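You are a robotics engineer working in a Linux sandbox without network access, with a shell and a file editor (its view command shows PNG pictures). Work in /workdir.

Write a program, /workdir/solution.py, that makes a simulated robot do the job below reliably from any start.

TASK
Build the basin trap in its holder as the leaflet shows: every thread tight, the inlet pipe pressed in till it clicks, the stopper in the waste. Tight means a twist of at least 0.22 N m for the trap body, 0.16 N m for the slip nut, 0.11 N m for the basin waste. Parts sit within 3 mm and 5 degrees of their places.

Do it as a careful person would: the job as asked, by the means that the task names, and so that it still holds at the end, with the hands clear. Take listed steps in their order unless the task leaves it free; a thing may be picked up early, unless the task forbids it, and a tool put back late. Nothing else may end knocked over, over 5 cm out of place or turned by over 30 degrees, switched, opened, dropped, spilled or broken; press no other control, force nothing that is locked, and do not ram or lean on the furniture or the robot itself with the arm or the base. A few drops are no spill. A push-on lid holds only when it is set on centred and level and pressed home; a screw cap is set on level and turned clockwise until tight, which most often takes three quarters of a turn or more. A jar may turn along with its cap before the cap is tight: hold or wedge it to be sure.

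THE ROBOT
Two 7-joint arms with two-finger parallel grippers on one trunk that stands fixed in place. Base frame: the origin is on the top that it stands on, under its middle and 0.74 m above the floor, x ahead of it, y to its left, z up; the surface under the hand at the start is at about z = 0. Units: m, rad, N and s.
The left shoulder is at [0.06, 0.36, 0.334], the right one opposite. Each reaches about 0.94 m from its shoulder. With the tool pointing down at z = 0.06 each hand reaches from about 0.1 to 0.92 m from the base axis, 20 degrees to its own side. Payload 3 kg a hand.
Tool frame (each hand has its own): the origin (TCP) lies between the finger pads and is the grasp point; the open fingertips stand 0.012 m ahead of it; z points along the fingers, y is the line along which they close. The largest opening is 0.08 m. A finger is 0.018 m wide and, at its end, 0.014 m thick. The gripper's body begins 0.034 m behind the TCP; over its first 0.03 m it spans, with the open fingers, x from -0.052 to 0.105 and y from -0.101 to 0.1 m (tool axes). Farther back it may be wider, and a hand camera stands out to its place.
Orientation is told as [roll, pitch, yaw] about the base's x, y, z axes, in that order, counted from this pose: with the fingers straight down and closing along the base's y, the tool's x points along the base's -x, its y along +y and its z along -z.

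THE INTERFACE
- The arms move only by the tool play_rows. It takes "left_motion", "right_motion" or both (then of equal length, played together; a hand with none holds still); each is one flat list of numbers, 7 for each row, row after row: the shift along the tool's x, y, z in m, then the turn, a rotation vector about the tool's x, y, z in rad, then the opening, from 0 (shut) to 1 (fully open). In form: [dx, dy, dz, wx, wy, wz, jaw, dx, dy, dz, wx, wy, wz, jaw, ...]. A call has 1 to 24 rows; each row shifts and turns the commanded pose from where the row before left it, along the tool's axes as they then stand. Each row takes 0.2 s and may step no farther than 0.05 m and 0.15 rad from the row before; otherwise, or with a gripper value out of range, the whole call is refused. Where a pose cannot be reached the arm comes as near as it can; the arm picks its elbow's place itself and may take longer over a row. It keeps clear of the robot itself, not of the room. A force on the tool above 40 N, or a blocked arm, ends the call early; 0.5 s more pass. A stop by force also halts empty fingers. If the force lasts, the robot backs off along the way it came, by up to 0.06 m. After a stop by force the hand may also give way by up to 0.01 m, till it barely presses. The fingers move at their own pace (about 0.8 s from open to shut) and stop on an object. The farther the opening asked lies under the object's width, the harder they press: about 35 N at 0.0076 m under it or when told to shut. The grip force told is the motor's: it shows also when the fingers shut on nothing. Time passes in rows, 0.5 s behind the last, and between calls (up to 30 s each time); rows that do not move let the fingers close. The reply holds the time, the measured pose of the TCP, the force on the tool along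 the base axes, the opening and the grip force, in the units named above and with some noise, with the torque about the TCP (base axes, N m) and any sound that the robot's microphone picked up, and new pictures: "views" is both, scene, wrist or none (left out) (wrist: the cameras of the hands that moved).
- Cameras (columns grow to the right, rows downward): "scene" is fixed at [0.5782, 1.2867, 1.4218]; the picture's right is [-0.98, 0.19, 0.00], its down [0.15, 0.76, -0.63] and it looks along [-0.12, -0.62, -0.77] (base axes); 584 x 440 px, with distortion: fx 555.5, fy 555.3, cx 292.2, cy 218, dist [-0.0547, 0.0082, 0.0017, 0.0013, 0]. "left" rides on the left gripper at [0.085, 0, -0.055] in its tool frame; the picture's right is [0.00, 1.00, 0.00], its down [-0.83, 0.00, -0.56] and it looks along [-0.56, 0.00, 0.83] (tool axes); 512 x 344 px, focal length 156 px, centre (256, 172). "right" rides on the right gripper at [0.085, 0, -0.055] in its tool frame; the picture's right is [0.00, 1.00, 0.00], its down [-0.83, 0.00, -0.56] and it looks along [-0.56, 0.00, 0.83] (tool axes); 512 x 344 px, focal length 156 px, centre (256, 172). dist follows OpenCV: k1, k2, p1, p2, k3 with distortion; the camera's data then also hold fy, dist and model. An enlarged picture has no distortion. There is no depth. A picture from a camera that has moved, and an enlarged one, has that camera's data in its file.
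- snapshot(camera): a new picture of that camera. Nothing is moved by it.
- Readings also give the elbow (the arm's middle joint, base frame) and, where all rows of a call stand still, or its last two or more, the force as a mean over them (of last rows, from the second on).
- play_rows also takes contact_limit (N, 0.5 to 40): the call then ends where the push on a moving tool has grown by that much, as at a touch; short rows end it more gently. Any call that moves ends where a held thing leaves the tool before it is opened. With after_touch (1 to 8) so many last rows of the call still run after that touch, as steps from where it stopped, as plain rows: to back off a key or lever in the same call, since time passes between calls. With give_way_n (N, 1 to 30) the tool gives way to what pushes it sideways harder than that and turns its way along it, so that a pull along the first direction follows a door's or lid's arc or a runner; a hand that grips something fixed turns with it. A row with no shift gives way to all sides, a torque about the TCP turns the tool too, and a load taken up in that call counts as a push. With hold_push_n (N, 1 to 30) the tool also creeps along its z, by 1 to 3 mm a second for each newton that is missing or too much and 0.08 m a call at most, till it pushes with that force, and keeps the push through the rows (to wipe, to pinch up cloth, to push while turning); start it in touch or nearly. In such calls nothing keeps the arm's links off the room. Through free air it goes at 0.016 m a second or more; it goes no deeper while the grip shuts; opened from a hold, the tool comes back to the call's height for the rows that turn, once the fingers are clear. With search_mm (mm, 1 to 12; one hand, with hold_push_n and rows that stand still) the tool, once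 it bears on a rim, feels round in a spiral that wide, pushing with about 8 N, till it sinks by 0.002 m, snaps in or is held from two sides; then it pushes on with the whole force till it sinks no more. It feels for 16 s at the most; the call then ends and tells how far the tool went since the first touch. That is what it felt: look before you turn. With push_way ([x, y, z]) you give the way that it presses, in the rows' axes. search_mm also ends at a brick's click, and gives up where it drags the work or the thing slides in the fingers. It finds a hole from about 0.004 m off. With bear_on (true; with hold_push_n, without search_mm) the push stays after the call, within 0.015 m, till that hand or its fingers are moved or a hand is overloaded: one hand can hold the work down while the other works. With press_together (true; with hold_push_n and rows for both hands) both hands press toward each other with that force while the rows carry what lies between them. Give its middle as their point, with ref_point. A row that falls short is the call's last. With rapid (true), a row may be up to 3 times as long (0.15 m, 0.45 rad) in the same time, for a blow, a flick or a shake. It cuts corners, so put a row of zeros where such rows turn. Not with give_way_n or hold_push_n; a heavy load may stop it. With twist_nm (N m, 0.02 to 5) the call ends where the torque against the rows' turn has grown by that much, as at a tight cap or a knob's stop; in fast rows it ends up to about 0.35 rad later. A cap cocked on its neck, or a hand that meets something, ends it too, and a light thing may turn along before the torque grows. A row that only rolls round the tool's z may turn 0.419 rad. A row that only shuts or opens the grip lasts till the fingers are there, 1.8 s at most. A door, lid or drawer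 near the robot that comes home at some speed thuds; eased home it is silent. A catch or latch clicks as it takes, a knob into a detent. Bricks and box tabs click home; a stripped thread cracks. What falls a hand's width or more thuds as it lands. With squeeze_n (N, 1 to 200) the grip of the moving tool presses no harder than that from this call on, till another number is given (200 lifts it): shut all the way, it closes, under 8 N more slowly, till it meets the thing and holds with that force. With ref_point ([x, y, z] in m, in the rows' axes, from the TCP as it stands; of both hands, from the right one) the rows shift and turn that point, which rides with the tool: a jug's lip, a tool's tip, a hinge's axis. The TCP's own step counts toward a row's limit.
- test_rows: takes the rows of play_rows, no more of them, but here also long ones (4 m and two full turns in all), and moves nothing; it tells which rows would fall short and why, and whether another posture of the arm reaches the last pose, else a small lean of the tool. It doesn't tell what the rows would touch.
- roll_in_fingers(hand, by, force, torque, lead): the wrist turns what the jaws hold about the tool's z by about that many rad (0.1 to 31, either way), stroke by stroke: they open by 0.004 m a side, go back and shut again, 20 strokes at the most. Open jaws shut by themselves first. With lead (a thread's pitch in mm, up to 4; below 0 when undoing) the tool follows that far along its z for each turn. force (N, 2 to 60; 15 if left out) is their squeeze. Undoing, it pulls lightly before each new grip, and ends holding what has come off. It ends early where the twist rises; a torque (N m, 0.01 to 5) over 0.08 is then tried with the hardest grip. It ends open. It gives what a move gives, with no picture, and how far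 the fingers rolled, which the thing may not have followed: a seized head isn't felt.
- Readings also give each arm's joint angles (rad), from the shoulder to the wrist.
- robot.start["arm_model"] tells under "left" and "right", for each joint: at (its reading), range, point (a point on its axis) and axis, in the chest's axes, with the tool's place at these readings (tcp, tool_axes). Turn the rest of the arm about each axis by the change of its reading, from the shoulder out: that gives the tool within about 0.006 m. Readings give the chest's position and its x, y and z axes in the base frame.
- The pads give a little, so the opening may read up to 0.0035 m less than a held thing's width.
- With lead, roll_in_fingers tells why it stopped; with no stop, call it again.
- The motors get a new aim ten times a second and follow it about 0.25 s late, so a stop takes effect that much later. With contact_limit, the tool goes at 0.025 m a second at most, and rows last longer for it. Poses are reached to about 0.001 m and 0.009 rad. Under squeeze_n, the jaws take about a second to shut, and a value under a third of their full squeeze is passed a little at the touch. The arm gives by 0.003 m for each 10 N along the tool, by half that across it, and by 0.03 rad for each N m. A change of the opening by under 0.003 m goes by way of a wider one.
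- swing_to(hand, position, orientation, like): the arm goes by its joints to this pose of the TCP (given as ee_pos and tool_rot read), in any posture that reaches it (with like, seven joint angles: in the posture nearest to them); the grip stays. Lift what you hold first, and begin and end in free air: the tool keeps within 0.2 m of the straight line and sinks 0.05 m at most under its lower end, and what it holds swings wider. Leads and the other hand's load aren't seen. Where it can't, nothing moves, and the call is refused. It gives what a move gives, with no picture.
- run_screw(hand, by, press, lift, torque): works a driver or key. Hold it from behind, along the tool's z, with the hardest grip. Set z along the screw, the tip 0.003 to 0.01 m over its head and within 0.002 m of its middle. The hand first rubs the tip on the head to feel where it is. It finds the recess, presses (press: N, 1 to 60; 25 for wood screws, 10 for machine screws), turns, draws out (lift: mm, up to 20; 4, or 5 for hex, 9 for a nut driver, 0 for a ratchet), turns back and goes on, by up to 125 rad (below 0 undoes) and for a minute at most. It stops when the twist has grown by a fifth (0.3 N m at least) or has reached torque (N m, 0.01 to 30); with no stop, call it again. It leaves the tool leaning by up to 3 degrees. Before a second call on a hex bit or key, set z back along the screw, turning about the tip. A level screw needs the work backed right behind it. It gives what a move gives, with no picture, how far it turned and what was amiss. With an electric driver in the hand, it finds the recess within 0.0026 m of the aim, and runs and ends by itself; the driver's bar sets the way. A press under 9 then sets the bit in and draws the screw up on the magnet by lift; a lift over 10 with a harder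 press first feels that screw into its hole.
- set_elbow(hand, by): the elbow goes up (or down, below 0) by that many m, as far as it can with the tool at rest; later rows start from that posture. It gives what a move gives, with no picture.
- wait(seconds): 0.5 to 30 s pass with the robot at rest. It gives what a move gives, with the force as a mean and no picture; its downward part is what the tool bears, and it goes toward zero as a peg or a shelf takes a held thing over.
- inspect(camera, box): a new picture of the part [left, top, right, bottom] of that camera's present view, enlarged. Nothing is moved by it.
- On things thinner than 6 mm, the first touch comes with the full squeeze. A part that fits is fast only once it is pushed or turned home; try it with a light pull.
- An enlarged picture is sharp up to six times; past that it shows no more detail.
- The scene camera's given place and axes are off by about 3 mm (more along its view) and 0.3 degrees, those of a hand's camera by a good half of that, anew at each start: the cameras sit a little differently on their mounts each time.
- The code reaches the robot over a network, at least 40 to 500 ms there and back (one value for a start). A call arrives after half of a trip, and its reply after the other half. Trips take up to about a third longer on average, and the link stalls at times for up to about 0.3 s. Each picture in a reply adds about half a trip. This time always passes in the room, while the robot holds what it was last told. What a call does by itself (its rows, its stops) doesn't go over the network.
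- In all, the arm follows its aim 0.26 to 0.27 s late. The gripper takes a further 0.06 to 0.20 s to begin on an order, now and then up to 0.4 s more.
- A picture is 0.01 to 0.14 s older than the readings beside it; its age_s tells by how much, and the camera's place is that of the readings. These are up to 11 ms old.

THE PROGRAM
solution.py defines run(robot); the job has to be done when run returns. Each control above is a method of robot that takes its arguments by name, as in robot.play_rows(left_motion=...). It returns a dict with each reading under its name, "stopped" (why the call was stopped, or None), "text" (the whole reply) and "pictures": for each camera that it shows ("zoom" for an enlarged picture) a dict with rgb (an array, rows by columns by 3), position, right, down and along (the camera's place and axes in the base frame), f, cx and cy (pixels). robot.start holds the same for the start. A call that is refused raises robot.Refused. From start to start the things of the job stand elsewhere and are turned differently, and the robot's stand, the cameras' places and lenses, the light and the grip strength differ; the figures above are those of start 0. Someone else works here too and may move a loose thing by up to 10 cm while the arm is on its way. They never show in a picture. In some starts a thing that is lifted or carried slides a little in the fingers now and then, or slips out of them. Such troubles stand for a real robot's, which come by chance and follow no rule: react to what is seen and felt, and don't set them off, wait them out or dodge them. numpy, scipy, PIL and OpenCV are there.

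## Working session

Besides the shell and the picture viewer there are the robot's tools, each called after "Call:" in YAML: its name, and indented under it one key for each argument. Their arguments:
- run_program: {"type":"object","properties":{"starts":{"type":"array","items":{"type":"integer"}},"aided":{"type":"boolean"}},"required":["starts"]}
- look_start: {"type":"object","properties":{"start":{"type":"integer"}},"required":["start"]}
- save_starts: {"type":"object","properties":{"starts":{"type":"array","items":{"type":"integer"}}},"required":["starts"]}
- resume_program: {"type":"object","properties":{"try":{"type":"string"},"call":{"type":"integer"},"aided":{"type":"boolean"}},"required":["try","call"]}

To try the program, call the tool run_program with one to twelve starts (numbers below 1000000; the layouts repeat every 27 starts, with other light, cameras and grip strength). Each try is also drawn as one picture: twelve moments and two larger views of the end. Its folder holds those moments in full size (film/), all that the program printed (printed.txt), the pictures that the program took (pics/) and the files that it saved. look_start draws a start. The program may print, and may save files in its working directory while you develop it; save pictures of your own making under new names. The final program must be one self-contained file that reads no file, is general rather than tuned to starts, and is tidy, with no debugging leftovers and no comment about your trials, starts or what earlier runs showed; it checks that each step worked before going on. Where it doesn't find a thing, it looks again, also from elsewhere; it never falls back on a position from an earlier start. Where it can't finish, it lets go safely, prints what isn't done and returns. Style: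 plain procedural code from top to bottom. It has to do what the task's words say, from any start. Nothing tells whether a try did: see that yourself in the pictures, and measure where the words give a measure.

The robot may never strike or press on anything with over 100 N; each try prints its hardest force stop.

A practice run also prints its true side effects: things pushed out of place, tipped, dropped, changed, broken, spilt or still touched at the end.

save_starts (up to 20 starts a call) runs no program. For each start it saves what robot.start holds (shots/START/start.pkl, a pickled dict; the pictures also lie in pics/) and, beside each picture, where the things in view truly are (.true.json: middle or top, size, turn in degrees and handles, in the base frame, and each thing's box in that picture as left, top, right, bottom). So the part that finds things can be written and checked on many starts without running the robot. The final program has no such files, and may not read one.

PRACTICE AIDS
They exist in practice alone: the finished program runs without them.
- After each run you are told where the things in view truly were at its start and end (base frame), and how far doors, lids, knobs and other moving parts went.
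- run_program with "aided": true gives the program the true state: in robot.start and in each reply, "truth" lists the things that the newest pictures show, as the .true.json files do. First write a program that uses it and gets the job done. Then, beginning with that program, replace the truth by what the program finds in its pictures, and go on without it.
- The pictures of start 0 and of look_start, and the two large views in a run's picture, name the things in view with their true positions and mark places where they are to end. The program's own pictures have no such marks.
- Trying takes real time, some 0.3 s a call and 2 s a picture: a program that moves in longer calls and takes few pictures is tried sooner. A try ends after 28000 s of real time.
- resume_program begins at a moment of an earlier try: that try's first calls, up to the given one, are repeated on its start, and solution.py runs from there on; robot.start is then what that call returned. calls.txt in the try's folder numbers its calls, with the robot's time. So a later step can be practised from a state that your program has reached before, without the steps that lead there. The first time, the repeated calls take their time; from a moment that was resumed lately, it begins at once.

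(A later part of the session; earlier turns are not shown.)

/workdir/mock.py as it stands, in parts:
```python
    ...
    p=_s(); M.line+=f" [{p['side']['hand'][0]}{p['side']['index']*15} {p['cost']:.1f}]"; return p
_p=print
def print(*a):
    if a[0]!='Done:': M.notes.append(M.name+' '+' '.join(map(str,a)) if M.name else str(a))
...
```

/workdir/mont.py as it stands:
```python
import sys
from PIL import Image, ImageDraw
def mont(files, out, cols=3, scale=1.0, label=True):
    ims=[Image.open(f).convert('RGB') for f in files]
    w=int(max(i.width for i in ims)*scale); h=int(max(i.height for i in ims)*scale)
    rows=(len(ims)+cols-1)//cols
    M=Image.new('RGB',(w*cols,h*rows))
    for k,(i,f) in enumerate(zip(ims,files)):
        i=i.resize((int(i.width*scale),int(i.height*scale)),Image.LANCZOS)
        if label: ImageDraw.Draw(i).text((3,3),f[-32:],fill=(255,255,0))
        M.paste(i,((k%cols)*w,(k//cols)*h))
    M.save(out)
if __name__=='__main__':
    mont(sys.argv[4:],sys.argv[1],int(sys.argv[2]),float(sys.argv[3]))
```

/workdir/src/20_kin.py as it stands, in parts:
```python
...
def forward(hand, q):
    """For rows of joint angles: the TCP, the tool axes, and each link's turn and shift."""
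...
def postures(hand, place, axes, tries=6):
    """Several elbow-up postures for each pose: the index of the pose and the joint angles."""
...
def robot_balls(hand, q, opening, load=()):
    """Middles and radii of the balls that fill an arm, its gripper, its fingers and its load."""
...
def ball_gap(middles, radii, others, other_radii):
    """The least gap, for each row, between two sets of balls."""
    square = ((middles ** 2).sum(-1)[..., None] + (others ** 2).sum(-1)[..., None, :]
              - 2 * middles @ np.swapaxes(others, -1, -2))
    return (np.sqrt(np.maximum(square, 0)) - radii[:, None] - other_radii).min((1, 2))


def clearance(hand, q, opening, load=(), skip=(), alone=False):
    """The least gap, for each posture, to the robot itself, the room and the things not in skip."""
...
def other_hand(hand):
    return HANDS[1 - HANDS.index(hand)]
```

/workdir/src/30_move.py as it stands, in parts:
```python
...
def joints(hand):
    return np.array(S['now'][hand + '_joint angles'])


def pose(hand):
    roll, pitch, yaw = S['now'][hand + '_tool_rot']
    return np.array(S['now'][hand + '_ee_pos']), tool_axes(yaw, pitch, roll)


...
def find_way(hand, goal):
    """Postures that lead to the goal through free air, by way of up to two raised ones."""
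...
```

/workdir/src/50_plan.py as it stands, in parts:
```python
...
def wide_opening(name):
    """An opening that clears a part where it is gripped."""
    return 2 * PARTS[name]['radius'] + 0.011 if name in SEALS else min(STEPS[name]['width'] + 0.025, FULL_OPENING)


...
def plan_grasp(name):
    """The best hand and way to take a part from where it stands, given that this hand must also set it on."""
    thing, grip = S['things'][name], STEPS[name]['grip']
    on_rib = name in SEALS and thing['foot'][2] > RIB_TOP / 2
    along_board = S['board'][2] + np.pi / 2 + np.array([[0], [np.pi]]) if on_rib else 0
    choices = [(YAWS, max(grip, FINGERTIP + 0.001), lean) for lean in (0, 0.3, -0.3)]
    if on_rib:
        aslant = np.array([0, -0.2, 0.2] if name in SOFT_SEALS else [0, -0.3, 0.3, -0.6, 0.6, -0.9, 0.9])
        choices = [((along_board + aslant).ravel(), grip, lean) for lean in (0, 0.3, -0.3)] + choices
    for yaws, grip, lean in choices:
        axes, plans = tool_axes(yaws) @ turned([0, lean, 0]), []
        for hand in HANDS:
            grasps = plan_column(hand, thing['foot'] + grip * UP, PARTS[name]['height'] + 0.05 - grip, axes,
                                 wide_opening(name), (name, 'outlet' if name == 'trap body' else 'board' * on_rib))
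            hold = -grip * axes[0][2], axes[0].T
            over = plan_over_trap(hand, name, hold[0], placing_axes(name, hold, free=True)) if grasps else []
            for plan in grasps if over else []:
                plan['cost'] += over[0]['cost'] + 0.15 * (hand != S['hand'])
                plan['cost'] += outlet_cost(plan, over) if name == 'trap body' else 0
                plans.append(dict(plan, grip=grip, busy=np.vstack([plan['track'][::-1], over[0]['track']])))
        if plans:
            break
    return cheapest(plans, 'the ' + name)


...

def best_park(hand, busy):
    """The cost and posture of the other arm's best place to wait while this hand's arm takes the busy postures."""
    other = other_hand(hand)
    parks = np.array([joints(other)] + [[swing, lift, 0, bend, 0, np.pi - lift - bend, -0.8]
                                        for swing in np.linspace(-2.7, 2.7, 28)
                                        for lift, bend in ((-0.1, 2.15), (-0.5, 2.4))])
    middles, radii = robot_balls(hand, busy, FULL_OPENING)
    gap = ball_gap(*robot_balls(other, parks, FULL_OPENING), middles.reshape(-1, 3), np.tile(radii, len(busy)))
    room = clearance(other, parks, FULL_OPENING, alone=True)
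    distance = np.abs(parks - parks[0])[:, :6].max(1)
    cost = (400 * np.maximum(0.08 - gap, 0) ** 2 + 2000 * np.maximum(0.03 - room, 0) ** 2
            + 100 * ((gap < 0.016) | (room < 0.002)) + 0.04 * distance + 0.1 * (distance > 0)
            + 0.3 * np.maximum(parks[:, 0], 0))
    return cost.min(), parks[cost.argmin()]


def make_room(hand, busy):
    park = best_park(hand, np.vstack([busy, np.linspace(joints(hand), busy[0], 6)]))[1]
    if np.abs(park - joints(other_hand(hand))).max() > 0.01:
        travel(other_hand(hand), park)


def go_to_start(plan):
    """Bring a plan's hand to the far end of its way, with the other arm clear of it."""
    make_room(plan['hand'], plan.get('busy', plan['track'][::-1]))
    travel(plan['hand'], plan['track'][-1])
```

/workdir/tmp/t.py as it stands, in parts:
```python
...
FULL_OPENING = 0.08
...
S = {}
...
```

```bash
cd /workdir && cat src/70_work.py
```

```text
# ---------------------------------------------------------------- the steps

def holds(hand, name):
    return S['jaw'][hand] == 0 and abs(S['now'][hand + '_opening'] - STEPS[name]['width']) < 0.004


def check_grip(hand):
    if not holds(hand, S['held']):
        raise Missing('the %s slipped from the fingers' % S['held'])


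def take_hold(hand, name):
    """Note how a part that has just been gripped sits in the fingers."""
    (tcp, tool), thing, part = pose(hand), S['things'][name], PARTS[name]
    axes = thing['axes']
    if name in SOFT_SEALS:
        axes = np.column_stack([np.cross(tool[:, 1], UP), SQUASHED * tool[:, 1], UP])
    S['held'], S['hold'], S['taken from'] = name, (tool.T @ (thing['foot'] - tcp), tool.T @ axes), dict(thing)
    heights = np.linspace(min(part['height'] / 2, 0.6 * part['radius']), part['height'], 4)
    balls = [(height * UP, part['radius']) for height in heights]
    balls += [(np.array([0.04, 0, OUTLET_HEIGHT]), 0.025)] * (name == 'trap body')
    S['load'][hand] = [[*(S['hold'][0] + S['hold'][1] @ middle), radius] for middle, radius in balls]


def let_go(hand, opening):
    set_opening(hand, opening)
    S['held'], S['load'][hand] = None, ()


def rise_to(hand, height):
    if pose(hand)[0][2] < height:
        shift(hand, (height - pose(hand)[0][2]) * UP)


def pick_up(name):
    """Take a part from the table and lift it; look for it anew if it is no longer where it was."""
    for _ in range(6):
        if name not in S['things']:
            search(name, S['last seen'].get(name))
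        if name not in S['things']:
            raise Trouble('the %s is nowhere to be seen' % name)
        thing, plan = S['things'][name], plan_grasp(name)
        hand, planned = plan['hand'], dict(thing)
        S['hand'], S['last seen'][name] = hand, thing['foot']
        go_to_start(plan)
        set_opening(hand, plan['opening'])
        above = pose(hand)[0]
        if not measure_on_table(hand, name):
            del S['things'][name]
            continue
        if np.linalg.norm(thing['foot'] - planned['foot']) > 0.008 or thing['axes'][:, 0] @ planned['axes'][:, 0] < 0.8:
            continue
        place = thing['foot'] + plan['grip'] * UP
        if approach(hand, place, plan['axes'], -plan['axes'][:, 2]) or np.linalg.norm(pose(hand)[0] - place) < 0.003:
            set_opening(hand, 0, squeeze_n=STEPS[name]['squeeze'])
            if holds(hand, name):
                take_hold(hand, name)
                glide(hand, place + (above - planned['foot'] - plan['grip'] * UP) + 0.01 * UP)
                return check_grip(hand)
            set_opening(hand, plan['opening'])
        glide(hand, above)
    raise Trouble('the %s cannot be gripped' % name)


def bring_over_trap(hand, name):
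    """Carry the held part over the trap and line it up; gives the middle of the trap's top and the tool's axes."""
    if name in ('trap cup', 'trap body'):
        thing = held_pose(hand)
        measure_hold(hand, close_up(hand, cage(name, thing['foot'], thing['axes'], 0.02)))
    free = False
    plans = plan_over_trap(hand, name, S['hold'][0], placing_axes(name, S['hold']))
    if not plans and name == 'trap body':
        plans, free = plan_over_trap(hand, name, S['hold'][0], placing_axes(name, S['hold'], free=True)), True
    for plan in plans:
        plan['cost'] += 0.05 * np.abs(plan['track'][-1] - joints(hand)).max()
    go_to_start(cheapest(plans, 'the trap'))
    for _ in range(3):
        check_grip(hand)
        thing, top = held_pose(hand), np.append(S['holder'][:2], trap_top()) + 0.03 * heading(YAWS)
        view = close_up(hand, np.vstack([cage(name, thing['foot'], thing['axes'], 0.006), top]))
        measure_hold(hand, view)
        mouth = measure_guide(hand, view, STEPS[name]['guide'])
        now, choices = pose(hand)[1], placing_axes(name, S['hold'], free)
        axes = choices[np.argmax(choices[:, :, 1] @ now[:, 1])]
        if Rot.from_matrix(axes @ now.T).magnitude() < 0.06 and thing['foot'][2] > trap_top() + 0.012:
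            break
        glide(hand, mouth + 0.025 * UP - axes @ S['hold'][0], axes)
    return mouth, axes


def insert(hand, name):
    """Set the held part down in its guide, feeling round for the way in if it catches."""
    mouth, axes = bring_over_trap(hand, name)
    place, rest, searches = mouth + 0.002 * UP - axes @ S['hold'][0], STEPS[name]['rest'], 0
    if approach(hand, place, axes):
        settle(hand, place, 0.0007)
    for _ in range(10):
        check_grip(hand)
        height = held_pose(hand)['foot'][2]
        if height > rest + 0.005:
            shift(hand, (rest + 0.003 - height) * UP, stride=0.005, contact_limit=5)
        push_down(hand, 10 if name == 'inlet pipe' and height < rest + 0.006 else 4)
        reached = held_pose(hand)['foot'][2]
        if reached < rest + (0.0028 if searches else 0.0018):
            return check_grip(hand)
        if height - reached < 0.001:
            if searches == 2:
                break
            push_down(hand, 8, search_mm=3)
            searches += 1
    raise Trouble('the %s does not go in' % name)


def drop_ring(hand, name):
    """Let the held ring go just above the trap, as well centred as the arm can."""
    mouth, axes = bring_over_trap(hand, name)
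    place = mouth - axes @ S['hold'][0]
    place[2] = max(place[2], mouth[2] + FINGERTIP) + 0.0012
    if not approach(hand, place, axes) and pose(hand)[0][2] > place[2] + 0.004:
        raise Trouble('the %s is stopped above the trap' % name)
    settle(hand, place, 0.0004)
    check_grip(hand)
    set_opening(hand, 2 * PARTS[name]['radius'] + 0.004)
    let_go(hand, wide_opening(name))
    S['things'][name].update(foot=np.append(mouth[:2], STEPS[name]['seat']), axes=np.eye(3))


def seat_ring(hand, name):
    """See that a ring is down; one that hangs on the rim is pressed level and wiped off it with shut fingers."""
    guide = STEPS[name]['guide']
    rim = np.append(S['things'][name]['foot'][:2], STEPS[guide]['seat'] + PARTS[guide]['height'])
    for attempt in range(5):
        rise_to(hand, trap_top() + 0.04)
        side = ring_high_side(hand, name, rim)
        if side is None:
            return
        yaw, (_, press_at, wipe) = tool_angles(pose(hand)[1])[2], RIMS[name]
        axes = tool_axes(yaw + wrap(bearing(side) - yaw, np.pi))
        set_opening(hand, 0, squeeze_n=10)
        glide(hand, rim * [1, 1, 0] + press_at * side + (trap_top() + 0.025) * UP, axes)
        approach(hand, rim + press_at * side + (FINGERTIP + 0.009) * UP, axes)
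        push_down(hand, 2)
        play(hand, [[*(axes.T @ side * wipe / 10), 0, 0, 0]] * 10, hold_push_n=2)
        rise_to(hand, trap_top() + 0.025)
        set_opening(hand, 0.06)
        glide(hand, rim * [1, 1, 0] + (trap_top() + 0.04) * UP)
    raise Trouble('the %s hangs on the rim' % name)


def look_at_trap(hand, name):
    """Draw the open hand up and tell how far above its seat a part stands."""
    rise_to(hand, trap_top() + 0.04)
    height = measure_on_trap(hand, name)
    if height is None:
        shift(hand, 0 * UP, (0.9 if joints(hand)[6] > -0.8 else -0.9) * (1 if hand == 'right' else -1) * UP)
        height = measure_on_trap(hand, name)
    if height is None:
        raise Missing('the %s is not on the trap' % name)
    return height


def reach_round(hand, name, plan=None):
    """Bring the open fingers down round a part that stands on the trap; gives how far above its seat it is."""
    thing, step = S['things'][name], STEPS[name]
    if plan is None:
        plan = cheapest(plan_over_trap(hand, name, step['grip'] * UP, tool_axes(YAWS)), 'the trap')
        make_room(hand, plan['track'])
    travel(hand, inverse(hand, np.append(thing['foot'][:2], trap_top() + 0.04), plan['axes'], plan['track'][0])[0][0])
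    set_opening(hand, wide_opening(name))
    height = look_at_trap(hand, name)
    top = thing['foot'] + thing['axes'][:, 2] * PARTS[name]['height']
    if not approach(hand, np.append(top[:2], step['seat'] + max(height, 0) + step['grip']), plan['axes']):
        raise Trouble('the fingers do not get round the ' + name)
    return height


def roll(hand, angle, twist):
    """Turn what the fingers are round, following its thread; gives how far they rolled and what stopped them."""
    reply = call('roll_in_fingers', hand=hand, by=angle, force=25, torque=twist,
                 lead=float(np.sign(angle)) * THREAD_PITCH * 1000)
    S['jaw'][hand] = min(reply[hand + '_opening'] / FULL_OPENING, 1)
    return reply.get('fingers rolled', 0), reply['stopped']


def screw_in(hand, name):
    """Turn a part that stands on its thread till it is tight; one that binds early is taken off to be set on anew."""
    step, rolled, stopped = STEPS[name], 0, None
    if S['held'] and pose(hand)[1][2, 2] > -0.999:
        let_go(hand, wide_opening(name))
        rise_to(hand, trap_top() + 0.04)
    if not S['held']:
        reach_round(hand, name)
    S['held'], S['load'][hand] = None, ()
    axis, run = pose(hand)[0][:2], 2 * np.pi * (step['rest'] - step['seat']) / THREAD_PITCH
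    while not stopped and rolled < (run + 1 if name == 'basin waste' else 2 * run):
        angle, stopped = roll(hand, run / 2 + 1, step['twist'])
        rolled += max(angle, 1)
        glide(hand, np.append(axis, pose(hand)[0][2]), tool_axes(tool_angles(pose(hand)[1])[2]))
    tight = stopped and 'torque asked' in stopped
    set_opening(hand, wide_opening(name))
    if not stopped and name == 'basin waste':
        rise_to(hand, trap_top() + 0.04)
        hand, tight = tighten_waste(), True
    height = look_at_trap(hand, name)
    if tight and height < (0.0045 if rolled > 0.7 * run and name != 'basin waste' else 0.003):
        return
    if stopped or tight:
        unscrew(hand, name, rolled + 3)
    raise Trouble('the %s does not run down its thread (%s)' % (name, stopped))


def unscrew(hand, name, angle):
    """Take a part off its thread, so that it is held as after picking it up."""
    height = reach_round(hand, name)
    S['things'][name]['foot'] = S['things'][name]['foot'] + max(height, 0) * UP
    roll(hand, -angle, 1.0)
    set_opening(hand, 0, squeeze_n=STEPS[name]['squeeze'])
    S['things'][name]['foot'] = pose(hand)[0] - STEPS[name]['grip'] * UP
    if holds(hand, name) and not shift(hand, 0.008 * UP, stride=0.002, contact_limit=2)['stopped']:
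        S['things'][name]['foot'] = pose(hand)[0] - STEPS[name]['grip'] * UP
        S['built'].remove(name)
        take_hold(hand, name)


def tighten_waste():
    """The inlet pipe would turn along, so one hand holds it from the side while the other tightens the waste."""
    plan = plan_steadying()
    side, hand, helper = plan['side'], plan['turn']['hand'], plan['side']['hand']
    S['hand'], tight = hand, False
    go_to_start(side)
    set_opening(helper, side['opening'])
    back, inward = pose(helper)[0], side['axes'][:, 2]
    try:
        if not approach(helper, forward(helper, side['track'][0])[0][0], side['axes'], -inward):
            raise Trouble('the %s hand does not get round the inlet pipe' % helper)
        set_opening(helper, 0, squeeze_n=25)
        if abs(S['now'][helper + '_opening'] - STEPS['dip pipe']['width']) > 0.004:
            raise Trouble('the %s hand has not got the inlet pipe' % helper)
        reach_round(hand, 'basin waste', plan['turn'])
        place = pose(hand)[0]
        for _ in range(20):
            glide(hand, place, turned(STROKE / 2 * UP) @ plan['turn']['axes'])
            set_opening(hand, 0, squeeze_n=25)
            reply = play(hand, [[0, 0, 0, 0, 0, STROKE / 22]] * 22, twist_nm=STEPS['basin waste']['twist'])
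            tight = reply['stopped'] and 'twist' in reply['stopped']
            set_opening(hand, STEPS['basin waste']['width'] + 0.012)
            if tight:
                break
    finally:
        set_opening(hand, FULL_OPENING)
        rise_to(hand, trap_top() + 0.04)
        set_opening(helper, side['opening'])
        glide(helper, back)
    if not tight:
        raise Trouble('the basin waste does not come tight')
    return hand


def press_home(hand, name):
    """Press the inlet pipe down till it clicks."""
    for force in (10, 16, 22):
        if 'snap' in S['sounds']:
            return
        if not S['held']:
            reach_round(hand, name)
            set_opening(hand, 0, squeeze_n=STEPS[name]['squeeze'])
            take_hold(hand, name)
        push_down(hand, force, rows=10)
    if 'snap' not in S['sounds']:
        raise Trouble('the %s does not click' % name)


def put_on(hand, name):
    """Bring the held part to the trap and count it as standing there."""
    S['sounds'] = ''
    if name in SEALS:
        drop_ring(hand, name)
    else:
        insert(hand, name)
    S['built'].append(name)


def secure(hand, name):
    """Do what a part still needs once it stands on the trap, let go of it and check it."""
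    if name in SEALS:
        return seat_ring(hand, name)
    if STEPS[name]['twist']:
        return screw_in(hand, name)
    if name == 'inlet pipe':
        press_home(hand, name)
    if S['held']:
        let_go(hand, wide_opening(name))
    if look_at_trap(hand, name) > 0.004:
        reach_round(hand, name)
        set_opening(hand, 0, squeeze_n=STEPS[name]['squeeze'])
        push_down(hand, 8, search_mm=3)
        set_opening(hand, wide_opening(name))
        if look_at_trap(hand, name) > 0.004:
            raise Trouble('the %s is not down' % name)


def back_off(name, missing):
    """After a mishap, draw the hand up with what it still holds, and forget a part that is gone."""
    hand = S['hand']
    if S['held'] and (name in S['built'] or not holds(hand, name)):
        S['last seen'][name] = held_pose(hand)['foot']
        missing = missing or name not in S['built']
        let_go(hand, wide_opening(name))
    tcp = pose(hand)[0]
    if np.linalg.norm(tcp[:2] - S['holder'][:2]) < 0.04:
        rise_to(hand, trap_top() + (0.03 + STEPS[name]['grip'] if S['held'] else 0.04))
    if missing:
        S['things'].pop(name, None)
        if name in S['built']:
            S['built'].remove(name)
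            S['last seen'][name] = np.append(S['holder'][:2], 0)


def build_in(name):
    """Do one step of the leaflet, going on from wherever a mishap leaves it."""
    for _ in range(6):
        try:
            if name not in S['built']:
                if not S['held']:
                    pick_up(name)
                put_on(S['hand'], name)
            return secure(S['hand'], name)
        except Trouble as trouble:
            print('Trying again:', trouble)
            back_off(name, isinstance(trouble, Missing))
    raise Trouble('the %s could not be built in' % name)


def put_back(hand):
    """Set a part that is still held down where it was taken from."""
    name, foot = S['held'], S['taken from']['foot']
    axes = placing_axes(name, S['hold'], free=True)
    try:
        go_to_start(cheapest(plan_column(hand, foot - axes @ S['hold'][0], 0.06, axes, wide_opening(name),
                                         ('board',), UP), 'the table'))
    except Trouble as trouble:
        print('Setting the %s down where the hand is: %s' % (name, trouble))
    shift(hand, -held_pose(hand)['foot'][2] * UP, contact_limit=4)
    let_go(hand, wide_opening(name))


def begin(robot):
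    S.clear()
    S.update(robot=robot, now=robot.start, sounds='', random=np.random.default_rng(0), hand='right', held=None,
             arm={hand: load_arm(robot.start, hand) for hand in HANDS}, jaw=dict.fromkeys(HANDS, 1.0),
             load=dict.fromkeys(HANDS, ()), lens={}, balance={}, socket={}, solids={}, things={}, built=[],
             holder=None, board=None, table=None)
    S['mount error'], S['last seen'] = dict.fromkeys(HANDS, np.zeros(6)), {}
    for hand in HANDS:
        view, (tcp, axes) = view_of(hand, robot.start['pictures'][hand]), pose(hand)
        S['lens'][hand] = dict(view, place=axes.T @ (view['place'] - tcp), axes=axes.T @ view['axes'])


def run(robot):
    begin(robot)
    to_do = list(STEPS)
    try:
        survey()
        for hand in HANDS:
            calibrate(hand)
        while to_do:
            build_in(to_do[0])
            print('Done:', to_do.pop(0))
    except (Trouble, robot.Refused) as trouble:
        print('Stopped: %s. Not done: %s.' % (trouble, ', '.join(to_do)))
        if S['held']:
            put_back(S['hand'])
    rise_to(S['hand'], pose(S['hand'])[0][2] + 0.06)
```

```bash
cd /workdir && cat > tmp/holders.json <<'E'
{"0":[0.346,0.147,0.786],"1":[0.340,-0.051,1.573],"6":[0.341,0.152,1.569],"9":[0.341,0.050,1.571],"12":[0.276,0.077,0.788],"15":[0.343,0.049,1.575],"17":[0.274,0.076,0.787]}
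E
cat src/*.py mock.py > tmp/m.py; (timeout 550 python3 tmp/m.py 0 1 6 9 > tmp/m1.txt 2>&1 &) ; timeout 550 python3 tmp/m.py 12 15 17 2>&1 | tail -40; sleep 5; cat tmp/m1.txt | tail -40
```

```text
12 t=11 cpu=8  ["('Stopped: no free way for the right arm. Not done: trap cup, hair catcher, cup seal, trap body, dip pipe, neck seal, slip nut, inlet pipe, waste washer, basin waste, waste stopper.',)"]
Traceback (most recent call last):
  File "/workdir/tmp/m.py", line 1699, in <module>
    try: run(M)
         ~~~^^^
  File "/workdir/tmp/m.py", line 1627, in run
    survey()
    ~~~~~~^^
  File "/workdir/tmp/m.py", line 1675, in survey
    T=truth_of(N); S['holder']=np.array(HOLD[str(N)]); b=T['seal board']; S['board']=np.array([*b['centre'][:2],np.radians(b['yaw'])]); L=T['trap leaflet']
                                                         ~^^^^^^^^^^^^^^
KeyError: 'seal board'
15 t=10 cpu=0  []
17 t=70 cpu=68  r0.1 l0.5 l0.3 l0.3 l0.3 l0.3 l0.3 ['hair catcher Trying again: no free way for the right arm', 'hair catcher Stopped: the hair catcher could not be built in. Not done: hair catcher, cup seal, trap body, dip pipe, neck seal, slip nut, inlet pipe, waste washer, basin waste, waste stopper.']
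0 t=48 cpu=65  l0.3 l0.2 l0.2 l0.2 l0.2 l0.2 ['no truth slip nut', 'no truth waste stopper', 'trap cup Trying again: no free way for the right arm', 'trap cup Stopped: the trap cup could not be built in. Not done: trap cup, hair catcher, cup seal, trap body, dip pipe, neck seal, slip nut, inlet pipe, waste washer, basin waste, waste stopper.']
Traceback (most recent call last):
  File "/workdir/tmp/m.py", line 1699, in <module>
    try: run(M)
         ~~~^^^
  File "/workdir/tmp/m.py", line 1631, in run
    build_in(to_do[0])
    ~~~~~~~~^^^^^^^^^^
  File "/workdir/tmp/m.py", line 1689, in build_in
    def build_in(name): M.name=name; M.rolled=0; _b(name)
                                                 ~~^^^^^^
  File "/workdir/tmp/m.py", line 1589, in build_in
    pick_up(name)
    ~~~~~~~^^^^^^
  File "/workdir/tmp/m.py", line 1306, in pick_up
    thing, plan = S['things'][name], plan_grasp(name)
                                     ~~~~~~~~~~^^^^^^
  File "/workdir/tmp/m.py", line 1691, in plan_grasp
    p=_g(name); M.line+=f" {p['hand'][0]}{p['cost']:.1f}"+('L' if p['axes'][2,2]>-.99 else ''); return p
  File "/workdir/tmp/m.py", line 1004, in plan_grasp
    wide_opening(name), (name, 'outlet' if name == 'trap body' else 'board' * on_rib))
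                                                                    ~~~~~~~~^~~~~~~~
TypeError: can't multiply sequence by non-int of type 'numpy.bool'
1 t=99 cpu=6  l0.3 r2.1 []
```

```bash
cd /workdir && cat tmp/m1.txt | tail -5; python3 - <<'E'
import re
s=open('src/50_plan.py').read()
s=s.replace("""                                 wide_opening(name), (name, 'outlet' if name == 'trap body' else 'board' * on_rib))""","""                                 wide_opening(name), own)""")
s=s.replace("""    choices = [(YAWS, max""","""    own = [name] + ['outlet'] * (name == 'trap body') + ['board'] * int(on_rib)
    choices = [(YAWS, max""")
open('src/50_plan.py','w').write(s)
m=open('mock.py').read()
m=m.replace("b=T['seal board'];","b=T.get('seal board') or dict(centre=T['cup seal']['centre'] if 'cup seal' in T else [.3,.55],yaw=0);")
m=m.replace("_p=print","""_t=travel
def travel(hand,goal):
    try: _t(hand,goal)
    except Trouble as e:
        if DEBUG:
            st=joints(hand); _p('FAIL',hand,'start',st,'goal',goal,'tcp',forward(hand,st)[0],forward(hand,goal)[0]); way=np.linspace(st,goal,15); _p(clearance(hand,way,.08,S['load'][hand]),clearance(hand,way,.08,S['load'][hand],alone=True),forward(hand,way)[0][:,2]); _p('other',joints(other_hand(hand)),pose(other_hand(hand))[0]); sys.exit()
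        raise
import os; DEBUG=os.environ.get('D')
_p=print""")
open('mock.py','w').write(m)
E
cat src/*.py mock.py > tmp/m.py; for n in 12 17 0; do D=1 python3 tmp/m.py $n; done
```

```text
  File "/workdir/tmp/m.py", line 1004, in plan_grasp
    wide_opening(name), (name, 'outlet' if name == 'trap body' else 'board' * on_rib))
                                                                    ~~~~~~~~^~~~~~~~
TypeError: can't multiply sequence by non-int of type 'numpy.bool'
9 t=82 cpu=6  r0.0 l1.0 []
FAIL right start [ 0.665 -0.632 -0.058  2.364 -0.035  1.409 -0.948] goal [-1.7   -0.5    0.     2.4    0.     1.242 -0.8  ] tcp [[ 0.36 -0.16  0.45]] [[ 0.009 -0.756  0.398]]
[ 0.097  0.097  0.055 -0.001 -0.049 -0.087 -0.115 -0.132 -0.137 -0.13  -0.112 -0.081 -0.051 -0.011  0.03 ] [ 0.097  0.097  0.055 -0.001 -0.049 -0.087 -0.115 -0.132 -0.137 -0.13  -0.112 -0.081 -0.051 -0.011  0.03 ] [0.45  0.446 0.443 0.439 0.436 0.432 0.428 0.425 0.421 0.417 0.413 0.41  0.406 0.402 0.398]
other [ 0.018 -0.624 -0.14   2.354 -0.083  1.408 -1.653] [0.42 0.42 0.45]
FAIL right start [1.114 0.249 0.    2.448 0.    0.445 0.537] goal [-1.7   -0.5    0.     2.4    0.     1.242 -0.8  ] tcp [[0.274 0.076 0.102]] [[ 0.008 -0.756  0.398]]
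[ 0.032  0.059  0.041 -0.036 -0.041 -0.053 -0.113 -0.155 -0.178 -0.181 -0.169 -0.14  -0.094 -0.034  0.029] [ 0.032  0.059  0.041 -0.036 -0.041 -0.053 -0.113 -0.155 -0.178 -0.181 -0.169 -0.14  -0.094 -0.034  0.029] [0.102 0.124 0.146 0.169 0.191 0.213 0.235 0.257 0.279 0.3   0.321 0.341 0.361 0.38  0.398]
other [-1.7   -0.1    0.     2.15   0.     1.092 -0.8  ] [-0.007  0.873  0.346]
FAIL right start [ 1.057  0.517  0.     2.091  0.     0.533 -1.299] goal [-1.7   -0.5    0.     2.4    0.     1.242 -0.8  ] tcp [[0.346 0.147 0.072]] [[ 0.008 -0.756  0.398]]
[ 0.035  0.006 -0.045 -0.064 -0.035 -0.122 -0.192 -0.238 -0.257 -0.251 -0.221 -0.17  -0.105 -0.039  0.029] [ 0.035  0.006 -0.045 -0.064 -0.035 -0.122 -0.192 -0.238 -0.257 -0.251 -0.221 -0.17  -0.105 -0.039  0.029] [0.072 0.102 0.131 0.159 0.187 0.214 0.239 0.264 0.287 0.309 0.33  0.349 0.367 0.383 0.398]
other [-0.3   -0.1    0.     2.15   0.     1.092 -0.8  ] [0.554 0.513 0.346]
```

```bash
cd /workdir && python3 mont.py tmp/a.png 4 0.55 $(for n in 0 1 2 3 4 5 6 7 8 9 10 11 12 13 14 15 16 17 18 19; do echo shots/$n/pics/000_scene.png; done)
```

```text
(no output)
```

View /workdir/tmp/a.png

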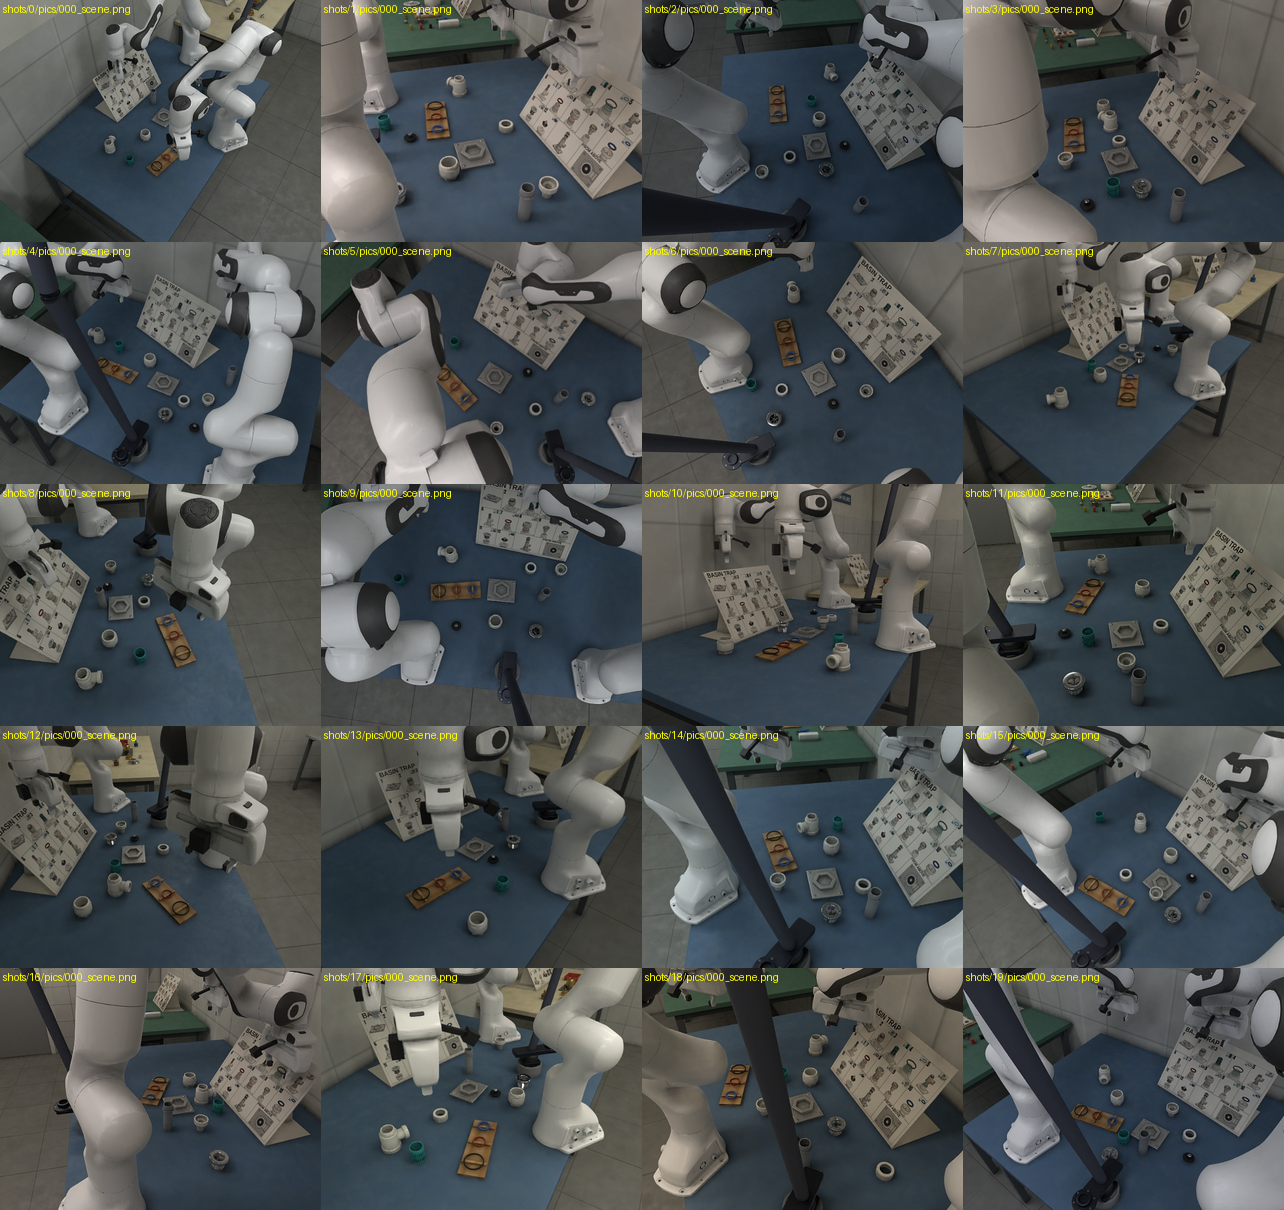

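```bash
cd /workdir && python3 mont.py tmp/a.png 2 1.1 $(for n in 0 12 17 7; do echo shots/$n/pics/000_scene.png; done); python3 - <<'E'
import json
for n in range(20):
    d={}
    for c in ('scene','left','right'):
        for o in json.load(open(f'/workdir/shots/{n}/pics/000_{c}.true.json'))['things']: d[o['name']]=o
    L=d.get('trap leaflet'); print(n,[round(x,2) for x in L['centre']],round(L['yaw']), [k for k in d if 'hold' in k])
E
```

```text
0 [0.53, -0.08, 0.13] -139 []
1 [0.68, -0.09, 0.13] -83 []
2 [0.58, -0.05, 0.13] -122 []
3 [0.62, 0.08, 0.13] -83 []
4 [0.65, 0.13, 0.13] -110 []
5 [0.56, -0.02, 0.13] -141 []
6 [0.65, 0.22, 0.13] -81 []
7 [0.47, -0.12, 0.13] -125 []
8 [0.54, -0.05, 0.13] -147 []
9 [0.63, -0.03, 0.13] -97 []
10 [0.56, -0.01, 0.13] -136 []
11 [0.66, 0.06, 0.13] -85 []
12 [0.49, -0.17, 0.13] -149 []
13 [0.52, -0.14, 0.13] -147 []
14 [0.57, -0.1, 0.13] -132 []
15 [0.65, 0.02, 0.13] -101 []
16 [0.64, -0.02, 0.13] -87 []
17 [0.43, -0.22, 0.13] -149 []
18 [0.51, -0.08, 0.13] -134 []
19 [0.61, -0.11, 0.13] -102 []
```

View /workdir/tmp/a.png

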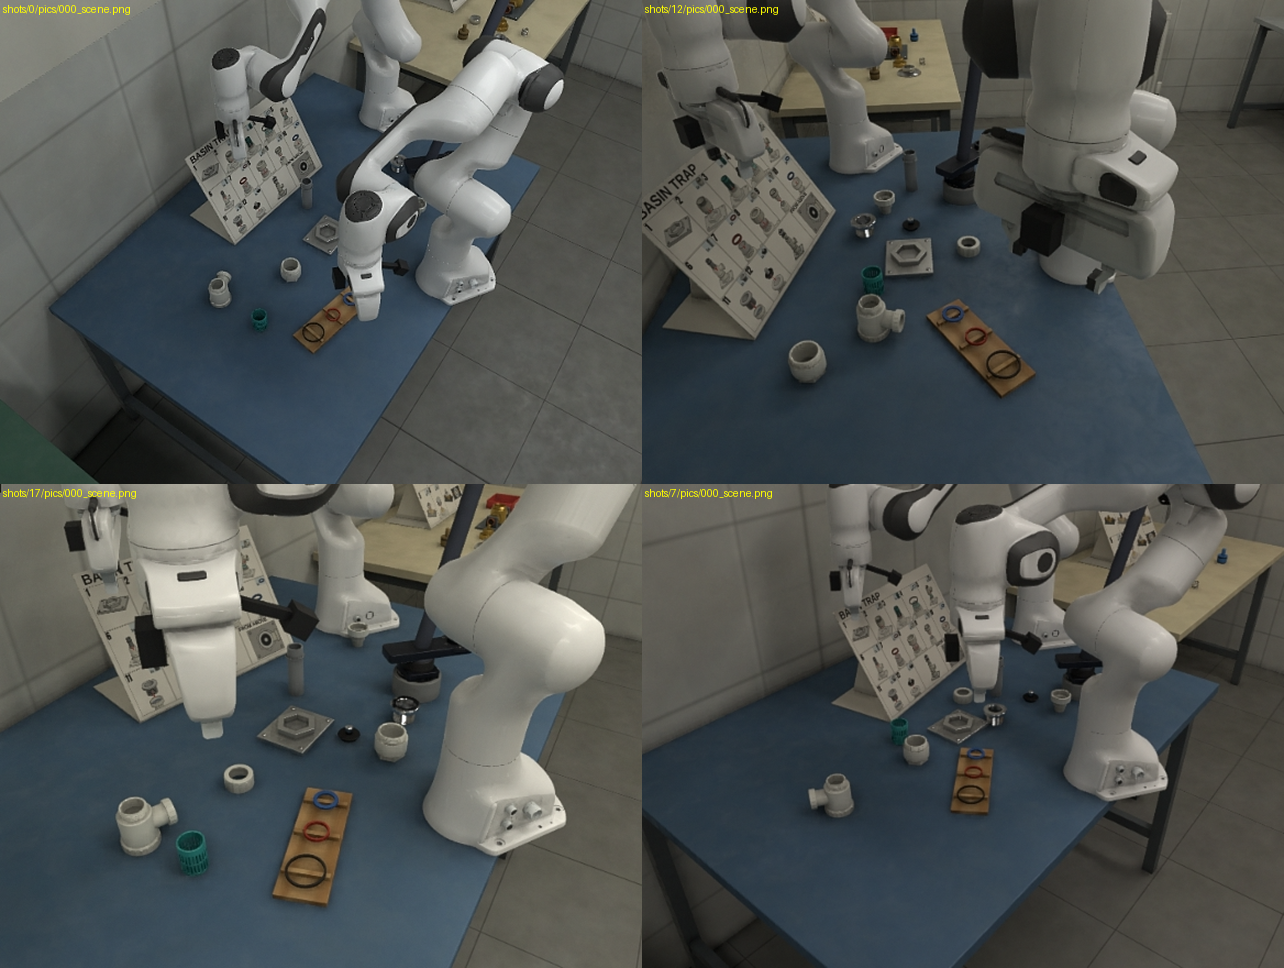

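```bash
cd /workdir && python3 - <<'E'
s=open('src/50_plan.py').read()
a=s.index('def best_park'); b=s.index('def go_to_start')
s=s[:a]+'''def make_room(hand, busy):
    """Have the other arm wait where it is clear of this hand's arm in the busy postures."""
    other, busy = other_hand(hand), np.vstack([busy, np.linspace(joints(hand), busy[0], 6)])
    parks = np.array([joints(other)] + [[swing, lift, 0, bend, 0, np.pi - lift - bend, -0.8]
                                        for swing in np.linspace(-2.7, 2.7, 28)
                                        for lift, bend in ((-0.1, 2.15), (-0.5, 2.4), (-0.9, 2.5), (-0.9, 2.2))])
    middles, radii = robot_balls(hand, busy, FULL_OPENING)
    gap = ball_gap(*robot_balls(other, parks, FULL_OPENING), middles.reshape(-1, 3), np.tile(radii, len(busy)))
    room = np.array([clearance(other, q, FULL_OPENING, alone=True) for q in np.linspace(parks, parks[0], 6)[:-2]])
    distance = np.abs(parks - parks[0])[:, :6].max(1)
    cost = (400 * np.maximum(0.08 - gap, 0) ** 2 + 2000 * np.maximum(0.03 - room[0], 0) ** 2
            + 100 * ((gap < 0.016) | (room[0] < 0.002)) - 15 * np.minimum(room.min(0), 0)
            + 0.04 * distance + 0.1 * (distance > 0) + 0.3 * np.maximum(parks[:, 0], 0))
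    for best in np.argsort(cost)[:6]:
        if best == 0 or find_way(other, parks[best]):
            return travel(other, parks[best]) if best else None


'''+s[b:]
open('src/50_plan.py','w').write(s)
E
cat src/*.py mock.py > tmp/m.py; (for n in 0 1 6 9; do D=1 timeout 280 python3 tmp/m.py $n; done > tmp/m1.txt 2>&1 &) ; for n in 12 15 17; do D=1 timeout 280 python3 tmp/m.py $n 2>&1 | tail; done; sleep 20; cat tmp/m1.txt
```

```text
/workdir/tmp/m.py:1693: UserWarning: Gimbal lock detected. Setting third angle to zero since it is not possible to uniquely determine all angles.
  try: _t(hand,goal)
/workdir/tmp/m.py:1652: UserWarning: Gimbal lock detected. Setting third angle to zero since it is not possible to uniquely determine all angles.
  s.t+=0.8+np.abs(np.array(like)-s.r[hand+'_joint angles'])[:6].max()*2.7; s.setq(hand,np.array(like)); return s.reply()
/workdir/tmp/m.py:1667: UserWarning: Gimbal lock detected. Setting third angle to zero since it is not possible to uniquely determine all angles.
  s.setq(h,q); s.r[h+'_opening']=m[-1,6]*.08 if m[-1,6] else (.0315 if abs(R[2,2])<.3 else STEPS[s.name]['width'])
12 t=587 cpu=41  l0.3 r0.2 l2.5 r0.2 l0.8L l2.3 r0.2 l0.5 r0.4 r0.2 [l180 1.0] r1.7 []
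/workdir/tmp/m.py:1693: UserWarning: Gimbal lock detected. Setting third angle to zero since it is not possible to uniquely determine all angles.
  try: _t(hand,goal)
/workdir/tmp/m.py:1652: UserWarning: Gimbal lock detected. Setting third angle to zero since it is not possible to uniquely determine all angles.
  s.t+=0.8+np.abs(np.array(like)-s.r[hand+'_joint angles'])[:6].max()*2.7; s.setq(hand,np.array(like)); return s.reply()
/workdir/tmp/m.py:1667: UserWarning: Gimbal lock detected. Setting third angle to zero since it is not possible to uniquely determine all angles.
  s.setq(h,q); s.r[h+'_opening']=m[-1,6]*.08 if m[-1,6] else (.0315 if abs(R[2,2])<.3 else STEPS[s.name]['width'])
15 t=546 cpu=36  r0.0 l0.2 r1.2 l0.2 l0.0 r0.3 r0.2 r2.4L r0.1 l0.2 [l225 1.2] r0.5 []
/workdir/tmp/m.py:1693: UserWarning: Gimbal lock detected. Setting third angle to zero since it is not possible to uniquely determine all angles.
  try: _t(hand,goal)
/workdir/tmp/m.py:1652: UserWarning: Gimbal lock detected. Setting third angle to zero since it is not possible to uniquely determine all angles.
  s.t+=0.8+np.abs(np.array(like)-s.r[hand+'_joint angles'])[:6].max()*2.7; s.setq(hand,np.array(like)); return s.reply()
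/workdir/tmp/m.py:1667: UserWarning: Gimbal lock detected. Setting third angle to zero since it is not possible to uniquely determine all angles.
  s.setq(h,q); s.r[h+'_opening']=m[-1,6]*.08 if m[-1,6] else (.0315 if abs(R[2,2])<.3 else STEPS[s.name]['width'])
17 t=624 cpu=43  r0.1 l0.5 l3.9 l0.2 l0.2 r2.3 r0.0 l2.2 r0.3 r2.5L [l180 1.0] r1.1 ['basin waste: gap left -0.002', 'basin waste: gap left -0.004']
/workdir/tmp/m.py:1693: UserWarning: Gimbal lock detected. Setting third angle to zero since it is not possible to uniquely determine all angles.
  try: _t(hand,goal)
/workdir/tmp/m.py:1652: UserWarning: Gimbal lock detected. Setting third angle to zero since it is not possible to uniquely determine all angles.
  s.t+=0.8+np.abs(np.array(like)-s.r[hand+'_joint angles'])[:6].max()*2.7; s.setq(hand,np.array(like)); return s.reply()
/workdir/tmp/m.py:1667: UserWarning: Gimbal lock detected. Setting third angle to zero since it is not possible to uniquely determine all angles.
  s.setq(h,q); s.r[h+'_opening']=m[-1,6]*.08 if m[-1,6] else (.0315 if abs(R[2,2])<.3 else STEPS[s.name]['width'])
0 t=597 cpu=39  l0.3 l0.2 l2.0 l0.2 r0.2 l2.0 l3.6 r1.7L l2.3 l2.4L [l195 1.0] l2.1 ['no truth slip nut', 'no truth waste stopper']
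/workdir/tmp/m.py:1693: UserWarning: Gimbal lock detected. Setting third angle to zero since it is not possible to uniquely determine all angles.
  try: _t(hand,goal)
/workdir/tmp/m.py:1652: UserWarning: Gimbal lock detected. Setting third angle to zero since it is not possible to uniquely determine all angles.
  s.t+=0.8+np.abs(np.array(like)-s.r[hand+'_joint angles'])[:6].max()*2.7; s.setq(hand,np.array(like)); return s.reply()
/workdir/tmp/m.py:1667: UserWarning: Gimbal lock detected. Setting third angle to zero since it is not possible to uniquely determine all angles.
  s.setq(h,q); s.r[h+'_opening']=m[-1,6]*.08 if m[-1,6] else (.0315 if abs(R[2,2])<.3 else STEPS[s.name]['width'])
1 t=538 cpu=35  l0.3 r2.1 r1.7 r0.5 r0.3 r1.4 r0.0 r0.0 r0.0 l0.7 [l240 1.5] r0.4 []
/workdir/tmp/m.py:1693: UserWarning: Gimbal lock detected. Setting third angle to zero since it is not possible to uniquely determine all angles.
  try: _t(hand,goal)
/workdir/tmp/m.py:1652: UserWarning: Gimbal lock detected. Setting third angle to zero since it is not possible to uniquely determine all angles.
  s.t+=0.8+np.abs(np.array(like)-s.r[hand+'_joint angles'])[:6].max()*2.7; s.setq(hand,np.array(like)); return s.reply()
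/workdir/tmp/m.py:1667: UserWarning: Gimbal lock detected. Setting third angle to zero since it is not possible to uniquely determine all angles.
  s.setq(h,q); s.r[h+'_opening']=m[-1,6]*.08 if m[-1,6] else (.0315 if abs(R[2,2])<.3 else STEPS[s.name]['width'])
6 t=530 cpu=39  r0.1 r2.1L l4.4 l0.3 l0.3 r2.2 r0.0 r0.0 r0.1 r2.0L [l240 1.2] r1.9 ['hair catcher: gap right -0.003', 'hair catcher: gap right -0.004']
```

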